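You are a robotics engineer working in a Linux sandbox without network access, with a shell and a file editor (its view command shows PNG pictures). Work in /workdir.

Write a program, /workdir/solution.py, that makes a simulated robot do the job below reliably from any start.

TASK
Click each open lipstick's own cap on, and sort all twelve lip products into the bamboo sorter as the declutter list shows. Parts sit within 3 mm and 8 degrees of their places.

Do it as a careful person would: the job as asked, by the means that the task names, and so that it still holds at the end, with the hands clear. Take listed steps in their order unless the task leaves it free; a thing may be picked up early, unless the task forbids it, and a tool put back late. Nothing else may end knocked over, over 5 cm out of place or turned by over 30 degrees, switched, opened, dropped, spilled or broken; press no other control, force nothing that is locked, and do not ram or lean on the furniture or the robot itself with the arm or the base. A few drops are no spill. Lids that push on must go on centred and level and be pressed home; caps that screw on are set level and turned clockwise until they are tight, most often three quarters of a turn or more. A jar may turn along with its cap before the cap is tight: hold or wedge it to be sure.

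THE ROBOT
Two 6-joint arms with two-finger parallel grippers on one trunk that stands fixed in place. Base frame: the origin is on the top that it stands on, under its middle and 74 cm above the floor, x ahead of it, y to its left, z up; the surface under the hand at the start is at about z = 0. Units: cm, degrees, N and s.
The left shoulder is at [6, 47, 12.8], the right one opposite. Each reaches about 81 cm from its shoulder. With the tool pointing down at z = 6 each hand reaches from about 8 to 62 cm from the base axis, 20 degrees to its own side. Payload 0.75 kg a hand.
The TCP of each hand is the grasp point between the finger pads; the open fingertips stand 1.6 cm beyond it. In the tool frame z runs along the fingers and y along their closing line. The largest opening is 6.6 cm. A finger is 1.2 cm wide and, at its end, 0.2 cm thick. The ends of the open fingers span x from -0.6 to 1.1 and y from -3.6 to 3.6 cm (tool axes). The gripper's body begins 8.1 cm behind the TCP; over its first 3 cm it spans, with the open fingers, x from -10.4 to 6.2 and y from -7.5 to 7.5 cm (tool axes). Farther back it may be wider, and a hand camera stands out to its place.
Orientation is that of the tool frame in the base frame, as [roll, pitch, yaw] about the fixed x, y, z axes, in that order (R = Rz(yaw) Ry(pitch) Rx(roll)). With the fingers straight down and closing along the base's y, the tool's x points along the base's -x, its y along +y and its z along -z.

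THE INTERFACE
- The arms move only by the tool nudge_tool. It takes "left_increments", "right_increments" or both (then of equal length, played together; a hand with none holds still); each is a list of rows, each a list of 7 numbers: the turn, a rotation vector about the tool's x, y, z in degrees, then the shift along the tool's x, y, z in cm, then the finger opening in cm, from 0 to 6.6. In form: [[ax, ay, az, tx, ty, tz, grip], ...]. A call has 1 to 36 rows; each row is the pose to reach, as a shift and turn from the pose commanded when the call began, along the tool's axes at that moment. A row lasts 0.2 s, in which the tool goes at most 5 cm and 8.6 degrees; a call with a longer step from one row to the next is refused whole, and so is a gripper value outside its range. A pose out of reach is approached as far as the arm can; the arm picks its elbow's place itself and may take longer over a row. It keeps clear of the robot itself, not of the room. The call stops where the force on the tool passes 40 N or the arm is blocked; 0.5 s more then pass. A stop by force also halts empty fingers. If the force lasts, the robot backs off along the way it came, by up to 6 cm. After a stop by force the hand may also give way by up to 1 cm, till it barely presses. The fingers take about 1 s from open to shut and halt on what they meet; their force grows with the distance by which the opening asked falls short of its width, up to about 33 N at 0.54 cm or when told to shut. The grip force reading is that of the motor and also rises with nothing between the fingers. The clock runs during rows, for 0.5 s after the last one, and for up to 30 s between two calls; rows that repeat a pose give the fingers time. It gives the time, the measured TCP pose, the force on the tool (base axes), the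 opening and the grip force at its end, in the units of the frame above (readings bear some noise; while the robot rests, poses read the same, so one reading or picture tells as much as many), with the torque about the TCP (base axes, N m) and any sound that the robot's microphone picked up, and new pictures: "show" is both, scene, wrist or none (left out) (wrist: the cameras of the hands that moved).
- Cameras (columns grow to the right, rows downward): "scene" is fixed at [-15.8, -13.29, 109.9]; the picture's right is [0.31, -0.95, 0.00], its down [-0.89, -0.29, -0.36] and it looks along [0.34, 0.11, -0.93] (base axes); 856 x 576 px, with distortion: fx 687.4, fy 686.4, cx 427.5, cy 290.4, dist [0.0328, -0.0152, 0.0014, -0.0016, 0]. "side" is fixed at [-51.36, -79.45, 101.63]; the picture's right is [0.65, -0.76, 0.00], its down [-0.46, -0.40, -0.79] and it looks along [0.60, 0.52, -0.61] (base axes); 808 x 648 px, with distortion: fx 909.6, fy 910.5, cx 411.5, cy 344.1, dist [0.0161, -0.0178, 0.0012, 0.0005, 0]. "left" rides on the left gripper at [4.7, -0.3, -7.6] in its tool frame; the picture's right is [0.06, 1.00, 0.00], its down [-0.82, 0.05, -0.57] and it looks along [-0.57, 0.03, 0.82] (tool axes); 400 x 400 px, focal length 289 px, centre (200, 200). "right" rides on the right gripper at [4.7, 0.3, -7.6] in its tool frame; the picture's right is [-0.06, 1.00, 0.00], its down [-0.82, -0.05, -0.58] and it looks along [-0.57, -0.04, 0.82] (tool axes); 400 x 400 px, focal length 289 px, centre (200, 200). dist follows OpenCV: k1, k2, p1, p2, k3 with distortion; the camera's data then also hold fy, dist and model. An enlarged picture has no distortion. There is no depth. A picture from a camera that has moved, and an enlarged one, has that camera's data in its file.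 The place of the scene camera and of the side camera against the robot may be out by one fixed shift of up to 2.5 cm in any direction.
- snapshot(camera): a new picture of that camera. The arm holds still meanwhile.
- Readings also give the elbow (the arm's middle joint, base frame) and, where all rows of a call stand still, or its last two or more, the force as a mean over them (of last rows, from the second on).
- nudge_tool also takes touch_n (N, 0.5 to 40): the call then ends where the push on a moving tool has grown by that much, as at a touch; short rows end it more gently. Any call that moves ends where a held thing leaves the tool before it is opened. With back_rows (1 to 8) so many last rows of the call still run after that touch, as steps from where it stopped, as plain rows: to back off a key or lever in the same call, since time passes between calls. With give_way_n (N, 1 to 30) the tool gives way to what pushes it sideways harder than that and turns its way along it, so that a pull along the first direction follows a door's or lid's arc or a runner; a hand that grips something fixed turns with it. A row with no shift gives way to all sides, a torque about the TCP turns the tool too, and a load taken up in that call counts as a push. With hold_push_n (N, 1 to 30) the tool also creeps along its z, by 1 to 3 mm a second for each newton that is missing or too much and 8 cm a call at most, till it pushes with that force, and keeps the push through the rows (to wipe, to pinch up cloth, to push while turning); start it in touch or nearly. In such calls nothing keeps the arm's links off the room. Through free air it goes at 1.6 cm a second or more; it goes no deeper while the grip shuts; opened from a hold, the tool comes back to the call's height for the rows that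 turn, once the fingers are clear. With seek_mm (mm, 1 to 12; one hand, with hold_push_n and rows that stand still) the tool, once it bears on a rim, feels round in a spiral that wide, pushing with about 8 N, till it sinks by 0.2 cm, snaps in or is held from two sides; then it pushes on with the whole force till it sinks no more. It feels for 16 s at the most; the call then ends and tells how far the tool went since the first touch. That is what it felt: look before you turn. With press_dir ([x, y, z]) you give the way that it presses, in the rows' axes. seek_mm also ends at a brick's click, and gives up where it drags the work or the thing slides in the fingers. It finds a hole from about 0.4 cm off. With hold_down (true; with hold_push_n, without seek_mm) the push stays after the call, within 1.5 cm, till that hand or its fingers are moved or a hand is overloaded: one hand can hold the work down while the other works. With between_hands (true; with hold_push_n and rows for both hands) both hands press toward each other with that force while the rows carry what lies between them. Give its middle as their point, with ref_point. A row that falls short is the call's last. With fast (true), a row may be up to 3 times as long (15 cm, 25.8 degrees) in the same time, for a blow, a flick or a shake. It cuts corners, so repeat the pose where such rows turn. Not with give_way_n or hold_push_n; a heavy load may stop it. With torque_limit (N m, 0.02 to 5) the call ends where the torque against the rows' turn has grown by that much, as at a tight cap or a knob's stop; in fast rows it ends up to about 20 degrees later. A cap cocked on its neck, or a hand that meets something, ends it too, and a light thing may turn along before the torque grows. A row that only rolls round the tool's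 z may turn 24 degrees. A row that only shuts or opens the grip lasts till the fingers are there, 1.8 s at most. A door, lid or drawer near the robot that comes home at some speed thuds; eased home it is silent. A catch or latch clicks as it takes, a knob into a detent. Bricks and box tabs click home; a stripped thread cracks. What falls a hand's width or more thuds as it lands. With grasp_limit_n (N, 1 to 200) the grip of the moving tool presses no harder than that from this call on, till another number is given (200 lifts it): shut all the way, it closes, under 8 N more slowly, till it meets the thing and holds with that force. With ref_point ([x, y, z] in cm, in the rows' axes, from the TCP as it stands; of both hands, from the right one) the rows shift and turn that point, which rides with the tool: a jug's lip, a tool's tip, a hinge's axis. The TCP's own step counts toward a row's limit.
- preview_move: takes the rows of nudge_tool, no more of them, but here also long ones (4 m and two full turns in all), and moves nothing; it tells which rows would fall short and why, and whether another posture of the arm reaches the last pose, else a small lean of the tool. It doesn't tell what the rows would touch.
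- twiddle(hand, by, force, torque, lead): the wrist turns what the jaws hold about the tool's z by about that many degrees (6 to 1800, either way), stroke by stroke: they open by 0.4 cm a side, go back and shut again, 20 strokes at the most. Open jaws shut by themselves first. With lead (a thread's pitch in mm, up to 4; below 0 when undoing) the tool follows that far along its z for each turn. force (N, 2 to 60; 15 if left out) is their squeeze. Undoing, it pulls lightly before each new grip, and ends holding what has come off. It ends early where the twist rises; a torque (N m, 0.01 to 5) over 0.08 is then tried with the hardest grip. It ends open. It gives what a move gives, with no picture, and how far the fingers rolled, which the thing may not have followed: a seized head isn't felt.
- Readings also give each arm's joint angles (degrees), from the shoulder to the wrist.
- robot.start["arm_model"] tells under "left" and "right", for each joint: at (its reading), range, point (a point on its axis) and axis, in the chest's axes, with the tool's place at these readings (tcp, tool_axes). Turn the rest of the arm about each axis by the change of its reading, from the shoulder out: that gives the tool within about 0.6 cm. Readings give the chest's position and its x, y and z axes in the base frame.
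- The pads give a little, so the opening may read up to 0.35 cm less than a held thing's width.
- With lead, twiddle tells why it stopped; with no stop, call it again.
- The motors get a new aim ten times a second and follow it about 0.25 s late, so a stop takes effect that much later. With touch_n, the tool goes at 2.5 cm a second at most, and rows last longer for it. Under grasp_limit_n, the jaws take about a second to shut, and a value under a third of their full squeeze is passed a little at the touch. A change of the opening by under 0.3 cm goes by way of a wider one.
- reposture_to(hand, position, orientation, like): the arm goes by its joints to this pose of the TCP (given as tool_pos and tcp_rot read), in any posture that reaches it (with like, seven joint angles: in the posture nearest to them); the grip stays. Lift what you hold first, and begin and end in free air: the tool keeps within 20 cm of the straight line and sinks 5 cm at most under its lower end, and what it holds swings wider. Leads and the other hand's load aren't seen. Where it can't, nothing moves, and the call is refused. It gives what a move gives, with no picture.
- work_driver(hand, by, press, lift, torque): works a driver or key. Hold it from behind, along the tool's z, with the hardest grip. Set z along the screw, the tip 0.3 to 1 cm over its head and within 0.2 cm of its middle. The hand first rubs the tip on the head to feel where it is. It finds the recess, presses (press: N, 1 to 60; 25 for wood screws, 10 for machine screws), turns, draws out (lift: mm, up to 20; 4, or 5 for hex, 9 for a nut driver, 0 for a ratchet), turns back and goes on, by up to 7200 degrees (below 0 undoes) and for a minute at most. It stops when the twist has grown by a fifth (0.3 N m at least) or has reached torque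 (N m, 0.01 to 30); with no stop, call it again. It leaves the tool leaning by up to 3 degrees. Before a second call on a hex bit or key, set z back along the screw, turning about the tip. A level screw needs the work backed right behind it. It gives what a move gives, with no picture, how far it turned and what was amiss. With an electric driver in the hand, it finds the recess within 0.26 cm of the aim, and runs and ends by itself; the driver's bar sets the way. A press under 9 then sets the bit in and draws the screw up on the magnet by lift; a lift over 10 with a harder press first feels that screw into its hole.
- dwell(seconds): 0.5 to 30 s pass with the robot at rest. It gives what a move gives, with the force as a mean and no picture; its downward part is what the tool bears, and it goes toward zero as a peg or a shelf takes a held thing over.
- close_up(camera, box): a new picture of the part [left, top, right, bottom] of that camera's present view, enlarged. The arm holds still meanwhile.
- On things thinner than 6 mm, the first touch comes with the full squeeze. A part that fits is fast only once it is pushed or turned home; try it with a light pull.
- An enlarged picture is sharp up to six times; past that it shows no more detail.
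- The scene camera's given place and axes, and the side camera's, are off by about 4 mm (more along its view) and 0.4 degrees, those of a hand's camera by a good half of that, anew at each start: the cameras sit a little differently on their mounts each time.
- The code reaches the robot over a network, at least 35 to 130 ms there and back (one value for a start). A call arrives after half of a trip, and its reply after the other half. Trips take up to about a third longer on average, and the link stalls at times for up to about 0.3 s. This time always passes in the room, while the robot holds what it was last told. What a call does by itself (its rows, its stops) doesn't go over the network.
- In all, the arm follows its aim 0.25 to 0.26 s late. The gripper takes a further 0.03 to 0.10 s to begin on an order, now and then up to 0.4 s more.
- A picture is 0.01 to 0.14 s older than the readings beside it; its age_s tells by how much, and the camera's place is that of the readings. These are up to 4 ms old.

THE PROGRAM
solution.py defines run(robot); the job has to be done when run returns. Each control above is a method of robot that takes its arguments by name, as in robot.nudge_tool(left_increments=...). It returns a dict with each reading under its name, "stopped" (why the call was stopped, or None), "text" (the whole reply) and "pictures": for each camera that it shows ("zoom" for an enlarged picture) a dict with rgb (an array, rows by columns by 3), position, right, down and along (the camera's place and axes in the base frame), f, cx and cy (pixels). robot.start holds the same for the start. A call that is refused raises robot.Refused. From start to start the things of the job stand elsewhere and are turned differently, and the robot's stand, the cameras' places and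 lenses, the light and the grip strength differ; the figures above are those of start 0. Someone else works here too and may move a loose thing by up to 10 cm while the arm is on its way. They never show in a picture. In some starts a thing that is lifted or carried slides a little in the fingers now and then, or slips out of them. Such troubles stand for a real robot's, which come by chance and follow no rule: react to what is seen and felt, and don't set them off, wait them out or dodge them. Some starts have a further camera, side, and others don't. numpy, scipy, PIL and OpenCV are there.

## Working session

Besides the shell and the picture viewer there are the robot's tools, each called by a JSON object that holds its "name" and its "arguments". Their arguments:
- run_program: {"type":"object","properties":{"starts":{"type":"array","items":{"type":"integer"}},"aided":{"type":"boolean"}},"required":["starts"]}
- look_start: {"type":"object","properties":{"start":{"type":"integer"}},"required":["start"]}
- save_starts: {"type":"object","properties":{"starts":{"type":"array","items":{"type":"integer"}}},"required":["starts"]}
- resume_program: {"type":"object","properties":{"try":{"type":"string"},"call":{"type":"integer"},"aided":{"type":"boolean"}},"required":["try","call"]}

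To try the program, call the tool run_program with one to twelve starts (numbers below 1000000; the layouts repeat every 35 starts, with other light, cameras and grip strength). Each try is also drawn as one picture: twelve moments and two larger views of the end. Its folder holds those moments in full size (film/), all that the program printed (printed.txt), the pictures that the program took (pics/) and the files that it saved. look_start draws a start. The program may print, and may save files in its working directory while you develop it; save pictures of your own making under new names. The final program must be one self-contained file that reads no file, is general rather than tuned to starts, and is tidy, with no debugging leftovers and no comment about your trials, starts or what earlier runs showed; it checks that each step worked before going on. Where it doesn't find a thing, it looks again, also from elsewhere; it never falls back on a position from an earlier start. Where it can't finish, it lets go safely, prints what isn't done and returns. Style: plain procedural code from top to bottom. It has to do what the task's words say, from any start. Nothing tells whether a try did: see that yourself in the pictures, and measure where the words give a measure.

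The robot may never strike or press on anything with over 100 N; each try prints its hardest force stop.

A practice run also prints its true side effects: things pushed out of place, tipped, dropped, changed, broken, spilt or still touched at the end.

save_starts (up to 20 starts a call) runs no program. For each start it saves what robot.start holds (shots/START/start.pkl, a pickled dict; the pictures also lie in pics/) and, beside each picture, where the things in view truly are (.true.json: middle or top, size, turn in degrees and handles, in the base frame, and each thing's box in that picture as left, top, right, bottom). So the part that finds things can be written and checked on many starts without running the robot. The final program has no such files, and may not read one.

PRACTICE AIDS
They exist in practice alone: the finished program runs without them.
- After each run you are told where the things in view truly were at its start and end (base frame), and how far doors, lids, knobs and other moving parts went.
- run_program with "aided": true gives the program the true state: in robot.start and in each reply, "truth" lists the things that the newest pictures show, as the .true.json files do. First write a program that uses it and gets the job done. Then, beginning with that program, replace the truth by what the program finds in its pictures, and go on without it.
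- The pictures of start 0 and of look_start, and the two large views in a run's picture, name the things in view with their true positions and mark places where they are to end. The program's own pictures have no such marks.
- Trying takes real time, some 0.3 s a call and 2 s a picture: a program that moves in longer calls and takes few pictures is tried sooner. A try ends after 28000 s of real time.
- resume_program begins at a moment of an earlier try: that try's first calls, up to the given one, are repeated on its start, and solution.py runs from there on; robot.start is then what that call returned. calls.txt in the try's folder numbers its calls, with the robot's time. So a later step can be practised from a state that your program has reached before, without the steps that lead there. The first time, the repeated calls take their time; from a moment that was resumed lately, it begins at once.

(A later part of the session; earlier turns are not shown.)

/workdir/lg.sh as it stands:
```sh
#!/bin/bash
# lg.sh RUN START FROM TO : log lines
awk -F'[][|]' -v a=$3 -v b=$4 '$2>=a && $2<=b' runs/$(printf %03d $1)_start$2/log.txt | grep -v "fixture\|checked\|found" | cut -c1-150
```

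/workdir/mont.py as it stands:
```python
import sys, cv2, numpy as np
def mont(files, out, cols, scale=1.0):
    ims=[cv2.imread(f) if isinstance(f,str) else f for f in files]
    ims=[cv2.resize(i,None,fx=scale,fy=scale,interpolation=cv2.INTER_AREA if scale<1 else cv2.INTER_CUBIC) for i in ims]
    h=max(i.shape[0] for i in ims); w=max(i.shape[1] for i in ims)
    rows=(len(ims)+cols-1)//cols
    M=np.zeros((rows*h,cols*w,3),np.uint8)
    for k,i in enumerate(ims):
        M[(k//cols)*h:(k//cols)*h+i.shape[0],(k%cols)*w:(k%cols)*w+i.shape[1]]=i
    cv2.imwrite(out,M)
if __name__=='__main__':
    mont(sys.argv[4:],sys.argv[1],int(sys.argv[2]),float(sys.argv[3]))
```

```bash
cd /workdir && cat src/55_finding.py
```

```text
# ---------------------------------------------------------------------------
# Finding the things
# ---------------------------------------------------------------------------

CLEAR, FAINT = 0.6, 0.3  # likeness


def list_colours(view):
    """The paper's colour, and that of each icon which the picture shows, by section and kind."""
    def pixels(points):
        return project(view, carry(W['list'] @ SHEET, points))

    blank = pixels([[up, column + 5.8, 0] for up in range(5, 22) for column in COLUMNS])
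    spread, icons = np.stack(np.meshgrid(*[np.linspace(-1, 1, 5)] * 2, 0), -1).reshape(-1, 3), {}
    for (section, column), (kind, (up, left, half)) in itertools.product(enumerate(COLUMNS), ICONS.items()):
        patch = pixels(spread * [*half, 0] + [up, column + left, 0])
        if in_sight(view, patch).all():
            icons[section, kind] = np.median(sample(view['rgb'], patch), 0)
    return np.median(sample(view['rgb'], blank[in_sight(view, blank)]), 0), icons


def list_by_hand(section, kind):
    """A picture of an icon on the list from a hand's camera."""
    icon = carry(W['list'] @ SHEET, [ICONS[kind][0], COLUMNS[section], 0])
    poses = [tool_pose(icon + rz(heading * DEG) @ [-19, 0, 4], heading, 25) for heading in range(-40, 41, 10)]
    cost, T, side = cheapest(*((*best_pose(side, poses, OPEN, (), 0), side) for side in SIDES))
    if cost == np.inf:
        raise Setback('no hand gets a view of the list')
    travel(side, T)
    view = hand_view(side)
    view['pose'], share, _, _ = find_hand_camera(view, placed(W['list'], list_outline(0.4)), 4)
    park(side)
    if share < 0.5:
        raise Setback('the list cannot be made out')
    return view


def read_list():
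    """Makes the things from the list: each entry's icon gives the colour, its column the section."""
    W['paper'], icons = list_colours(scene_view(carry(W['list'] @ SHEET, SHEET_CORNERS), 16))
    things = []
    for section, kind in itertools.product(range(len(COLUMNS)), ICONS):
        if (section, kind) not in icons:
            paper, more = list_colours(list_by_hand(section, kind))
            icons = {entry: colour * W['paper'] / paper for entry, colour in more.items()} | icons
        name = f'the {SECTION_NAMES[section]} {PRODUCT_NAMES[kind]}'
        if (section, kind) not in icons:
            raise Setback(f'the list does not show {name}')
        thing = {'name': name, 'shape': kind, 'kind': kind, 'section': section, 'colour': icons[section, kind],
                 'pose': None, 'last_place': None, 'refuted': [], 'tried': [],
                 'setbacks': 0, 'fumbles': 0, 'reseated': 0, 'cleared': False}
        things.append(thing)
        if kind in ('slim', 'wide'):
            cap = dict(thing, name=name + "'s cap", shape=kind + ' cap', refuted=[], tried=[])
            thing.update(shape='open ' + kind, cap=cap)
            things.append(cap)
    W['things'] = things


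def table_colour(view):
    """The bare table's colour in the picture, or None if too little of it shows."""
    height, width = view['hidden'].shape
    pixels = np.stack(np.meshgrid(np.linspace(3, width - 4, 50), np.linspace(3, height - 4, 50)), -1).reshape(-1, 2)
    low, high = at_height(view, pixels, 0), at_height(view, pixels, SORTER_TOP)
    bare = on_table(low) & (ground(low) + ground(high) == 0) & ~behind_list(view['pose'][:3, 3], low)
    colours = sample(view['rgb'], pixels[bare & in_sight(view, pixels) & (sight_line(view, pixels)[:, 2] < 0)])
    colours = colours[colours.max(1) > 60]
    return np.median(colours, 0) if len(colours) > 300 else None


def on_table(points):
    return (np.abs(carry(inv(W['table']), points)[..., :2] - TABLE[0]) < TABLE[1]).all(-1)


def room_to_robot(points):
    """The distance along the table to the foot of the pole and to the arms' base plates."""
    return np.min([norm(points[:, :2], axis=1) - 6]
                  + [norm(points[:, :2] - SHOULDER[side][:2], axis=1) - 10.5 for side in SIDES], 0)


def note_colour_cast(view):
    colour = table_colour(view)
    if colour is not None:
        W['table_colours'].setdefault(view['camera'], []).append(colour)


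def tone(rgb):
    """Hue, as a complex number that is zero for the list's paper, and brightness."""
    rgb = np.asarray(rgb, np.float32) * (150 / W['paper']).astype(np.float32) + 10
    total = rgb.sum(-1)
    return rgb @ np.exp(2j * np.pi * np.arange(3) / 3).astype(np.complex64) / total, total


def colour_gap(hues, light, colour):
    """How far pixels are from a colour, which glare may make both brighter and paler."""
    hue, own_light = tone(colour)
    relative = hues * np.conj(hue) / abs(hue)
    palest = abs(hue) * np.clip(0.85 * own_light / light, 0.3, 1)
    darker = np.maximum(0.55 - light / own_light, 0)
    return np.sqrt(relative.imag ** 2 + 0.3 * (relative.real - np.clip(relative.real, palest, abs(hue))) ** 2
                   + 0.5 * darker ** 2)


def prepare_search(view):
    """Adds the layers in which things are searched for: tones, the gap to plain backgrounds, and edges."""
    colours = W['table_colours']
    reference, usual = colours['scene'][0], np.median(colours.get(view['camera'], colours['scene']), 0)
    present = table_colour(view)
    gain = reference / usual * (1 if present is None else np.clip(usual.sum() / present.sum(), 0.6, 1.6))
    shrink = max(1.5 / view['scale'], 0.04)
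    small = cv2.resize(view['rgb'], None, fx=shrink, fy=shrink, interpolation=cv2.INTER_AREA)
    backdrop = cv2.resize(cv2.medianBlur(small, 11), view['rgb'].shape[1::-1])
    hues, light = tone(cv2.GaussianBlur(view['rgb'], (0, 0), 1.0) * gain.astype(np.float32))
    backdrops = (0, tone(reference)[0]) + (() if view['camera'] in SIDES else (tone(backdrop * gain)[0],))
    plain = np.min([abs(hues - hue) for hue in backdrops], 0)
    view['tones'] = np.dstack([hues.real, hues.imag, light, plain]).astype(np.float32)
    view['field'] = edge_field(view, max(1, 0.09 * view['scale']))


def colour_match(view, thing, points):
    """From 0 to 1: how much better the thing's colour explains these points than the alternatives do."""
    real, imaginary, light, plain = np.moveaxis(sample(view['tones'], project(view, points)), -1, 0)
    gap, *others = (colour_gap(real + 1j * imaginary, light + 1, colour) for colour in rival_colours(thing))
    lead = np.min([plain, *others], 0) - gap
    return np.exp(-(gap / 0.15) ** 2) * (0.5 + 0.5 * np.tanh(lead / 0.025))


def rival_colours(thing):
    """The thing's colour, then those of the other products of its kind."""
    return [thing['colour']] + [other['colour'] for other in W['things'] if other['kind'] == thing['kind']
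                                and other['section'] != thing['section'] and 'cap' not in other['shape']]


def off_colour(view, thing, T):
    """Whether what is at T has another product's colour where it is most saturated (an open lipstick: its bullet)."""
    if 'open' in thing['shape']:
        (base, _, _), (tip, width, _) = PROFILES[thing['shape']][-2:]
        points = carry(T, np.vstack([circle([0, 0, z], 0.8 * width, 10)[:, :3] for z in ((base + tip) / 2, tip)]))
    else:
        points = patches_of(thing['shape'], T, view['pose'][:3, 3])[0]
    pixels = project(view, points)
    hues = sample(view['tones'], pixels[in_sight(view, pixels)])[:, :2]
    if len(hues) < max(8, 0.3 * len(points)):
        return False
    hue = complex(*np.median(hues[np.argsort(-norm(hues, axis=1))[:len(hues) // 4 + 1]], 0))
    gap, *others = (abs(hue - tone(colour)[0]) for colour in rival_colours(thing))
    trace('hue', thing['name'], min(others) - gap)
    return gap > min(others) + 0.05


def behind_list(eye, points):
    sheet = inv(W['list'] @ SHEET)
    eye, points = carry(sheet, eye), carry(sheet, points)
    crossing = eye + (points - eye) * eye[2] / (eye[2] - points[..., 2:] + 1e-9)
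    return (points[..., 2] * eye[2] < 0) & (np.abs(crossing[..., :2] - [14.85, 0]) < [15.5, 21.2]).all(-1)


def likeness(view, thing, T, shifts=np.zeros((1, 3))):
    """From 0 to 1: how much the picture looks like the thing, by colour and edges, for each shift of its pose."""
    def mean_in_sight(values, points):
        seen = in_sight(view, project(view, points))
        return (values * seen).sum(1) / np.maximum(seen.sum(1), 0.35 * seen.shape[1] + 1)

    eye = view['pose'][:3, 3]
    edges = outline_of(thing['shape'], T, eye, 0.3)
    coloured, other = (mean_in_sight(colour_match(view, thing, points + shifts[:, None]), points + shifts[:, None])
                       for points in patches_of(thing['shape'], T, eye))
    points = edges[:, :3] + shifts[:, None]
    support = edge_support(view['field'], project(view, points), drawn(view, edges)[1])
    outlined = mean_in_sight(0.6 * np.tanh(support / 0.2) + 0.4 * np.minimum(support / 0.8, 1), points)
    return np.sqrt(coloured) * (1 - 0.6 * other) * outlined


def snugness(view, thing, T):
    """How much more of the thing's colour there is just inside of its silhouette than just outside."""
    eye = view['pose'][:3, 3]
    edges = outline_of(thing['shape'], T, eye, 0.15)
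    edges = edges[in_sight(view, project(view, edges[:, :3]))]
    rays = unit(edges[:, :3] - eye)
    sides = edges[:, :3] + np.array([0.07, -0.07])[:, None, None] * unit(np.cross(edges[:, 3:], rays))
    along = sides[:, :, None] + rays[:, None] * np.sinh(np.linspace(-4, 4, 31))[:, None] / 4
    hit = (distance(thing['shape'], carry(inv(T), along)).min(2) < 0).astype(float)
    inward = hit[0] - hit[1]
    return inward @ np.subtract(*colour_match(view, thing, sides)) / (np.abs(inward).sum() + 5)


def line_strength(view, shape, T, height):
    """How sharp a line runs round the thing at about that height."""
    angles = (azimuth(carry(inv(T), view['pose'][:3, 3])) + np.linspace(-50, 50, 21)) * DEG
    ring = radius(shape) * np.c_[np.cos(angles), np.sin(angles), 0 * angles]
    heights = height + np.arange(-0.15, 0.151, 0.01)
    shades = sample(view['log'], project(view, carry(T, ring + heights[:, None, None] * UP)))
    return norm(np.median(shades[6:] + shades[:-6] - 2 * shades[3:-3], 1), axis=1).max()


def righted(view, shape, T):
    """T, or for a lying thing T turned end over end, if the line that marks its ends shows clearly at the other one."""
    if shape not in MARK or upright(T):
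        return T
    length = PROFILES[shape][-1][0]
    right, wrong = (line_strength(view, shape, T, height) for height in (MARK[shape], length - MARK[shape]))
    trace('mark', right, wrong)
    return T @ pose(rx(np.pi), length * UP) if wrong > 2 * right + 0.03 else T


def stances(shape, lying):
    """The ways in which a thing can rest on the origin, with its coloured part over it."""
    if shape == 'gloss':
        return [] if lying else [flat(0, 0, yaw) for yaw in range(0, 360, 6)]
    if not lying or shape == 'pot':
        return [] if lying else [np.eye(4)]
    level = pose(ry(90 * DEG), [-1.8 if 'open' in shape else -HEIGHT[shape] / 2, 0, radius(shape)])
    return [flat(0, 0, yaw) @ level for yaw in range(0, 360 if 'open' in shape else 180, 9)]


def seats(shape):
    """The poses in which a thing can sit in the sorter's or the rack's hollows."""
    kind = shape.replace('open ', '').replace(' cap', '')
    return ([hollow(kind, section) for section in range(3)]
            + [W['rack'] @ flat(u, v, 0, RACK_FLOOR) for (u, v), size in RACK_HOLES if size == kind])


def hollow(kind, section):
    u, v = HOLLOWS[kind]
    return W['sorter'] @ flat(u, v + SECTIONS[section], 90, HOLLOW_FLOOR[kind])


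def plausibility(thing, T):
    """How likely a thing is to be there: seldom lying, on top of the sorter or the rack, or where it was not before."""
    doubt = 0.7 ** sum(norm(T[:3, 3] - place) < 1 for place in thing['refuted'])
    if sunk(T):
        return doubt * (0.6 if 'cap' in thing['shape'] else 1.0)
    return doubt * (1.0 if upright(T) else 0.9) * (0.6 if ground(T[:3, 3]) > TRAY_FLOOR else 1.0)


def sightings_of(view, thing, lying):
    """The likeliest poses of a thing in the picture, each as (likeness, pose)."""
    shape, eye, turns = thing['shape'], view['pose'][:3, 3], stances(thing['shape'], lying)
    probes = view['spots'] + UP * (2 * radius(shape) if lying else HEIGHT[shape] - 0.2)
    busy = sample(view['busy'], project(view, probes))[:, 0] * ~behind_list(eye, probes)
    spots, probes, busy = (array[busy > 0.03] for array in (view['spots'], probes, busy))
    strength = colour_match(view, thing, probes)
    spots, probes, busy, strength = (array[strength > 0.25] for array in (spots, probes, busy, strength))
    if len(turns) == 1 and len(spots) and 'open' not in shape:
        rim = placed(pose(np.eye(3), 0.12 * UP), circle([0, 0, 0], radius(shape), 12))
        support = edge_support(view['field'], *drawn(view, rim + np.c_[probes, 0 * probes][:, None]))
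        busy = np.tanh(support / 0.2).mean(1) / 5
    spots = spots[np.argsort(-strength * np.minimum(busy / 0.2, 1))[:2500 if len(turns) == 1 else 800]]
    cells = np.c_[spots[:, :2] // (0.15 * eye[2]), spots[:, 2]]
    found, firsts = [], np.sort(np.unique(cells, axis=0, return_index=True)[1])
    for cell in cells[firsts[:max(5, 60 // len(turns))]]:
        near = spots[(cells == cell).all(1)]
        for stance in turns:
            scores = likeness(view, thing, shifted(stance, near[0]), near - near[0])
            found += [(scores[i], shifted(stance, near[i])) for i in np.argsort(-scores)[:20]]
    distinct = []
    for _, T in sorted(found, key=lambda item: -item[0])[:600]:
        if len(distinct) < 5 and all(norm(T[:3, 3] - other[:3, 3]) > 1.5 for other in distinct):
            distinct.append(T)
    poses = [fit_thing(view, shape, T, 0.25)[0] for T in distinct]
    if not lying:
        poses = [T for T in poses if all(norm(T[:2, 3] - seat[:2, 3]) > 1.2 for seat in seats(shape))] + seats(shape)
    return [(likeness(view, thing, T)[0] * plausibility(thing, T), T) for T in poses]


def spine(shape, T):
    """Points along a thing's length."""
    if shape == 'gloss':
        return carry(T, np.outer(np.linspace(-3.8, 3.8, 9), [1, 0, 0]) + UP * GLOSS[2])
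    return carry(T, np.outer(np.linspace(0.5, HEIGHT[shape] - 0.5, 9), UP))


def claimed(view, thing, T):
    """Whether the thing, at T, would be in the place of another one or in its part of the picture."""
    points = spine(thing['shape'], T)
    for other in W['things']:
        if other is not thing and other['pose'] is not None:
            local, eye = carry(inv(other['pose']), points), carry(inv(other['pose']), view['pose'][:3, 3])
            gaps = distance(other['shape'],
                            local[:, None] + unit(eye - local)[:, None] * np.arange(-9, 9.1, 0.5)[:, None])
            if gaps[:, 18].min() < 0.5 * radius(thing['shape']) or (gaps.min(1) < 0).mean() > 0.6:
                return True
    return False


def find_things(view, things):
    """Gives poses to those of the things that the picture shows, the clearest first."""
    prepare_search(view)
    view['busy'] = cv2.GaussianBlur(norm(view['field'], axis=2), (0, 0), 0.6 * view['scale'])
    spots = np.stack(np.meshgrid(np.arange(-8, 76, 0.25), np.arange(-66, 66, 0.25), 0), -1).reshape(-1, 3)
    spots[:, 2] = ground(spots)
    view['spots'] = spots[on_table(spots) & (room_to_robot(spots) > 0) & in_sight(view, project(view, spots + 2 * UP))]
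    for stage, least in (((False,), CLEAR), ((False, True), FAINT)):
        for thing in W['things']:
            if thing['pose'] is not None:
                paint(view['busy'], project(view, bounds(thing['shape'], thing['pose'], -0.1)), 0)
        assign(view, [(score, T, thing) for thing in things if thing['pose'] is None for lying in stage
                      if stances(thing['shape'], lying) for score, T in sightings_of(view, thing, lying)], least)


def assign(view, options, least):
    """Takes the likeliest options that do not clash. Faint ones and caps must hold up in an enlarged picture."""
    for score, T, thing in sorted(options, key=lambda option: -option[0]):
        if score <= least or thing['pose'] is not None or claimed(view, thing, T) or off_colour(view, thing, T):
            continue
        if score < CLEAR or 'cap' in thing['shape'] or not upright(T):
            closer = look_at(view['camera'], bounds(thing['shape'], T, 1.8))
            resemblance, share, T = refit(closer, thing, T, 1.0)
            trace('borne', thing, closer, T, resemblance, share)
            if resemblance < FAINT or share < 0.48 or rather_lipstick(closer, thing, T) or off_colour(closer, thing, T):
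                continue
            T = righted(closer, thing['shape'], T)
        thing['pose'] = T


def refit(view, thing, T, span):
    """The thing's best pose within span of T, after its likeness there and the share of its outline on edges."""
    prepare_search(view)
    shape, centre, starts = thing['shape'], middle(thing['shape'], T), []
    steps = np.linspace(-span, span, 21 if span > 0.9 else 9)
    shifts = np.stack(np.meshgrid(steps, steps, 0), -1).reshape(-1, 3)
    for yaw in (0, -5, 5, 180, 175, 185) if shape == 'gloss' else (0,) if upright(T) else (0, -8, 8, -16, 16):
        turned = pose(rz(yaw * DEG), centre) @ pose(np.eye(3), -centre) @ T
        scores = likeness(view, thing, turned, shifts) * (1 - 0.1 * (norm(shifts, axis=1) / span) ** 2)
        starts.append((scores.max(), shifted(turned, shifts[scores.argmax()])))
    fits = [fit_thing(view, shape, start, 0.15)
            for start in [T] + [start for _, start in sorted(starts, key=lambda item: -item[0])[:3]]]
    return max(((likeness(view, thing, T)[0], share, T) for T, share, _ in fits), key=lambda fit: fit[0] + fit[1])


def rather_lipstick(view, thing, T):
    """Whether what passes for a cap is the foot of an open lipstick."""
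    trace('rather', thing['name'], 'cap' in thing['shape'] and upright(T) and fit_thing(view, 'open ' + thing['kind'], T, 0.1)[1])
    return 'cap' in thing['shape'] and upright(T) and fit_thing(view, 'open ' + thing['kind'], T, 0.1)[1] > 0.62


def fit_shape(view, shape, T, frame, spread, reach):
    """Fits a pose to the picture's edges, by turns and shifts in a frame.

    Also gives the share of the outline that lies on them, and the number of its points in sight.
    """
    scale = pixels_per_cm(view, middle(shape, T))
    outline = placed(inv(frame), outline_of(shape, T, view['pose'][:3, 3], max(0.06, 3 / scale)))
    x, share, count, _ = fit_edges(view, lambda x: drawn(view, placed(frame @ twist(x), outline)), spread,
                                   np.geomspace(max(reach * scale, 3), max(2, 0.035 * scale), 5))
    return frame @ twist(x) @ inv(frame) @ T, share * min(1, count / (0.3 * len(outline))), count


def fit_thing(view, shape, T, reach):
    """Fits the pose of a thing that rests on something."""
    yaw = 0.01 if shape != 'gloss' and upright(T) else 4
    return fit_shape(view, shape, T, pose(np.eye(3), middle(shape, T)), [0.01, 0.01, yaw, reach, reach, 0.001], reach)
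```

```bash
cd /workdir && ./lg.sh 53 2129 139 200 | cut -c1-160; ls runs/053_start2129/d | head -100 | tr '\n' ' '; cat dm.py
```

```text
[139|338] held sandC 0.51 0.89 change [-0.02  0.42 -0.   -0.03 -0.    0.1 ]
[141|351] held sandC 0.41 0.75 change [ 0.17  0.69 -0.01 -0.08  0.    0.12]
[141|351] askew [-0.12 -0.95 -0.  ]
[142|352] locate sand 0.63 0.71 [40.87 42.39  0.7 ] moved [ 0.03 -0.04  0.  ]
[146|364] held sandC 0.46 0.63 change [-0.05  1.35  0.01 -0.14  0.    0.19]
[147|365] held sandC 0.49 0.78 change [ -0.14 -10.56  -0.02   0.35  -0.01   1.4 ]
[148|366] held sandC 0.53 0.56 change [-0.19  0.34 -0.06 -0.15 -0.    0.55]
[148|366] lined up [-0.38 -0.06  1.83] 8.82
[150|373] held sandC 0.47 0.60 change [ 0.77 -3.01  0.15  0.25  0.04 -0.19]
[151|374] held sandC 0.50 0.72 change [ 0.16 -0.68  0.01  0.07  0.   -0.26]
[152|376] held sandC 0.50 0.59 change [ 0.69 -2.36  0.02  0.21  0.05 -0.1 ]
[152|376] askew [ 1.19  2.29 -0.  ]
[154|381] held sandC 0.48 0.65 change [ 0.29 -1.9   0.06  0.15  0.02 -0.28]
[154|381] askew [0.25 1.27 0.  ]
[155|382] locate sand 0.53 0.79 [40.81 42.39  0.7 ] moved [-0.05  0.01  0.  ]
[158|388] held sandC 0.47 0.69 change [-0.24 -0.03 -0.01 -0.01 -0.    0.02]
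[158|388] lined up [-0.06 -0.01  0.09] 1.31
[159|389] push [-0.01 -0.05 -3.75] 0.00
[160|390] push [-0.03 -0.03 -3.31] 0.00
[161|391] push [-0.05 -0.02 -2.83] 0.00
[162|392] push [ 0.02 -0.03 -2.35] 0.00
[163|394] push [ 0.03 -0.04 -1.79] 0.00
[164|395] push [-0.04 -0.02 -1.31] 0.00
[165|397] push [-0.1  -0.01 -0.85] 0.00
[166|399] push [-0.13 -0.01 -0.52] 0.10
[167|400] push [-0.05 -0.02 -0.05] 0.05
[168|402] push [-0.09 -0.02  0.25] 0.00
[169|405] push [-0.05 -0.03  0.53] 0.00
[171|412] held sandC 0.49 0.74 change [-0.12 -3.31 -0.04 -0.31 -0.01  0.4 ]
[173|418] held sandC 0.52 0.73 change [ 0.07 -0.26  0.02  0.08  0.    0.02]
[173|418] askew [ 0.13 -0.41 -0.  ]
[174|419] locate sand 0.61 0.86 [40.81 42.45  0.7 ] moved [-0.01  0.05  0.  ]
[177|428] held sandC 0.53 0.81 change [ 0.12 -2.33  0.08  0.17  0.   -0.33]
[177|428] lined up [-0.13  0.07 -0.37] 1.85
[181|440] held sandC 0.55 0.79 change [ 0.3  -0.11  0.23 -0.05  0.01  0.15]
[181|440] lined up [-0.02  0.05  0.13] 2.06
[182|442] push [-0.03  0.01 -3.7 ] 0.00
[183|443] push [-0.1  -0.   -3.14] 0.00
[184|445] push [-0.02 -0.01 -2.64] 0.00
[185|446] push [-0.01  0.04 -2.17] 0.00
[186|447] push [-0.1   0.01 -1.66] 0.00
[187|449] push [-0.02  0.01 -1.18] 0.00
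[188|451] push [-0.03 -0.03 -0.69] 0.00
[189|453] push [-0.08  0.   -0.32] 0.06
[190|455] push [-0.2  -0.   -0.06] 0.10
[191|457] push [-0.13  0.01  0.22] 0.03
[192|459] push [-0.07 -0.04  0.43] 0.04
[193|461] push [-0.02 -0.01  0.7 ] 0.00
[195|467] held sandC 0.61 0.70 change [-1.02 -0.74  0.16 -0.23 -0.06  0.04]
[197|472] held sandC 0.61 0.75 change [ 0.37 -0.18  0.3   0.11  0.03 -0.33]
[197|472] askew [ 0.25 -0.64 -0.  ]
[198|473] locate sand 0.29 0.47 [41.14 42.21  0.7 ] moved [ 0.33 -0.24  0.  ]
[198|473] setback the MAYBE slim lipstick is not where it was
0064.jpg 0064.pkl 0065.jpg 0065.pkl 0066.jpg 0066.pkl 0067.jpg 0067.pkl 0068.jpg 0068.pkl 0069.jpg 0069.pkl 0070.jpg 0070.pkl 0072.jpg 0072.pkl 0074.jpg 0074.pkl 0079.jpg 0079.pkl 0081.jpg 0081.pkl 0082.jpg 0082.pkl 0086.jpg 0086.pkl 0087.jpg 0087.pkl 0100.jpg 0100.pkl 0102.jpg 0102.pkl 0104.jpg 0104.pkl 0109.jpg 0109.pkl 0112.jpg 0112.pkl 0113.jpg 0113.pkl 0116.jpg 0116.pkl 0117.jpg 0117.pkl 0129.jpg 0129.pkl 0131.jpg 0131.pkl 0133.jpg 0133.pkl 0139.jpg 0139.pkl 0141.jpg 0141.pkl 0142.jpg 0142.pkl 0146.jpg 0146.pkl 0147.jpg 0147.pkl 0148.jpg 0148.pkl 0150.jpg 0150.pkl 0151.jpg 0151.pkl 0152.jpg 0152.pkl 0154.jpg 0154.pkl 0155.jpg 0155.pkl 0158.jpg 0158.pkl 0171.jpg 0171.pkl 0173.jpg 0173.pkl 0174.jpg 0174.pkl 0177.jpg 0177.pkl 0181.jpg 0181.pkl 0195.jpg 0195.pkl 0197.jpg 0197.pkl 0198.jpg 0198.pkl 0201.jpg 0201.pkl 0237.jpg 0237.pkl 0243.jpg 0243.pkl 0245.jpg 0245.pkl 0249.jpg 0249.pkl import sys,glob,cv2
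from mont import mont
# dm.py RUN START n n-m ...   (or several groups separated by /)
fs=[]
for g in ' '.join(sys.argv[1:]).split(' / '):
    a=g.split();r=f'runs/{int(a[0]):03d}_start{a[1]}';al=sorted(glob.glob(r+'/d/[0-9]*.jpg'))
    for x in a[2:]:
        lo,hi=(x.split('-')*2)[:2];fs+=[f for f in al if int(lo)<=int(f[-8:-4])<=int(hi)]
print(len(fs));mont(fs[:20],'v/a.png',5,1)
```

```bash
cd /workdir && python3 dm.py 53 2129 139-198
```

```text
20
```

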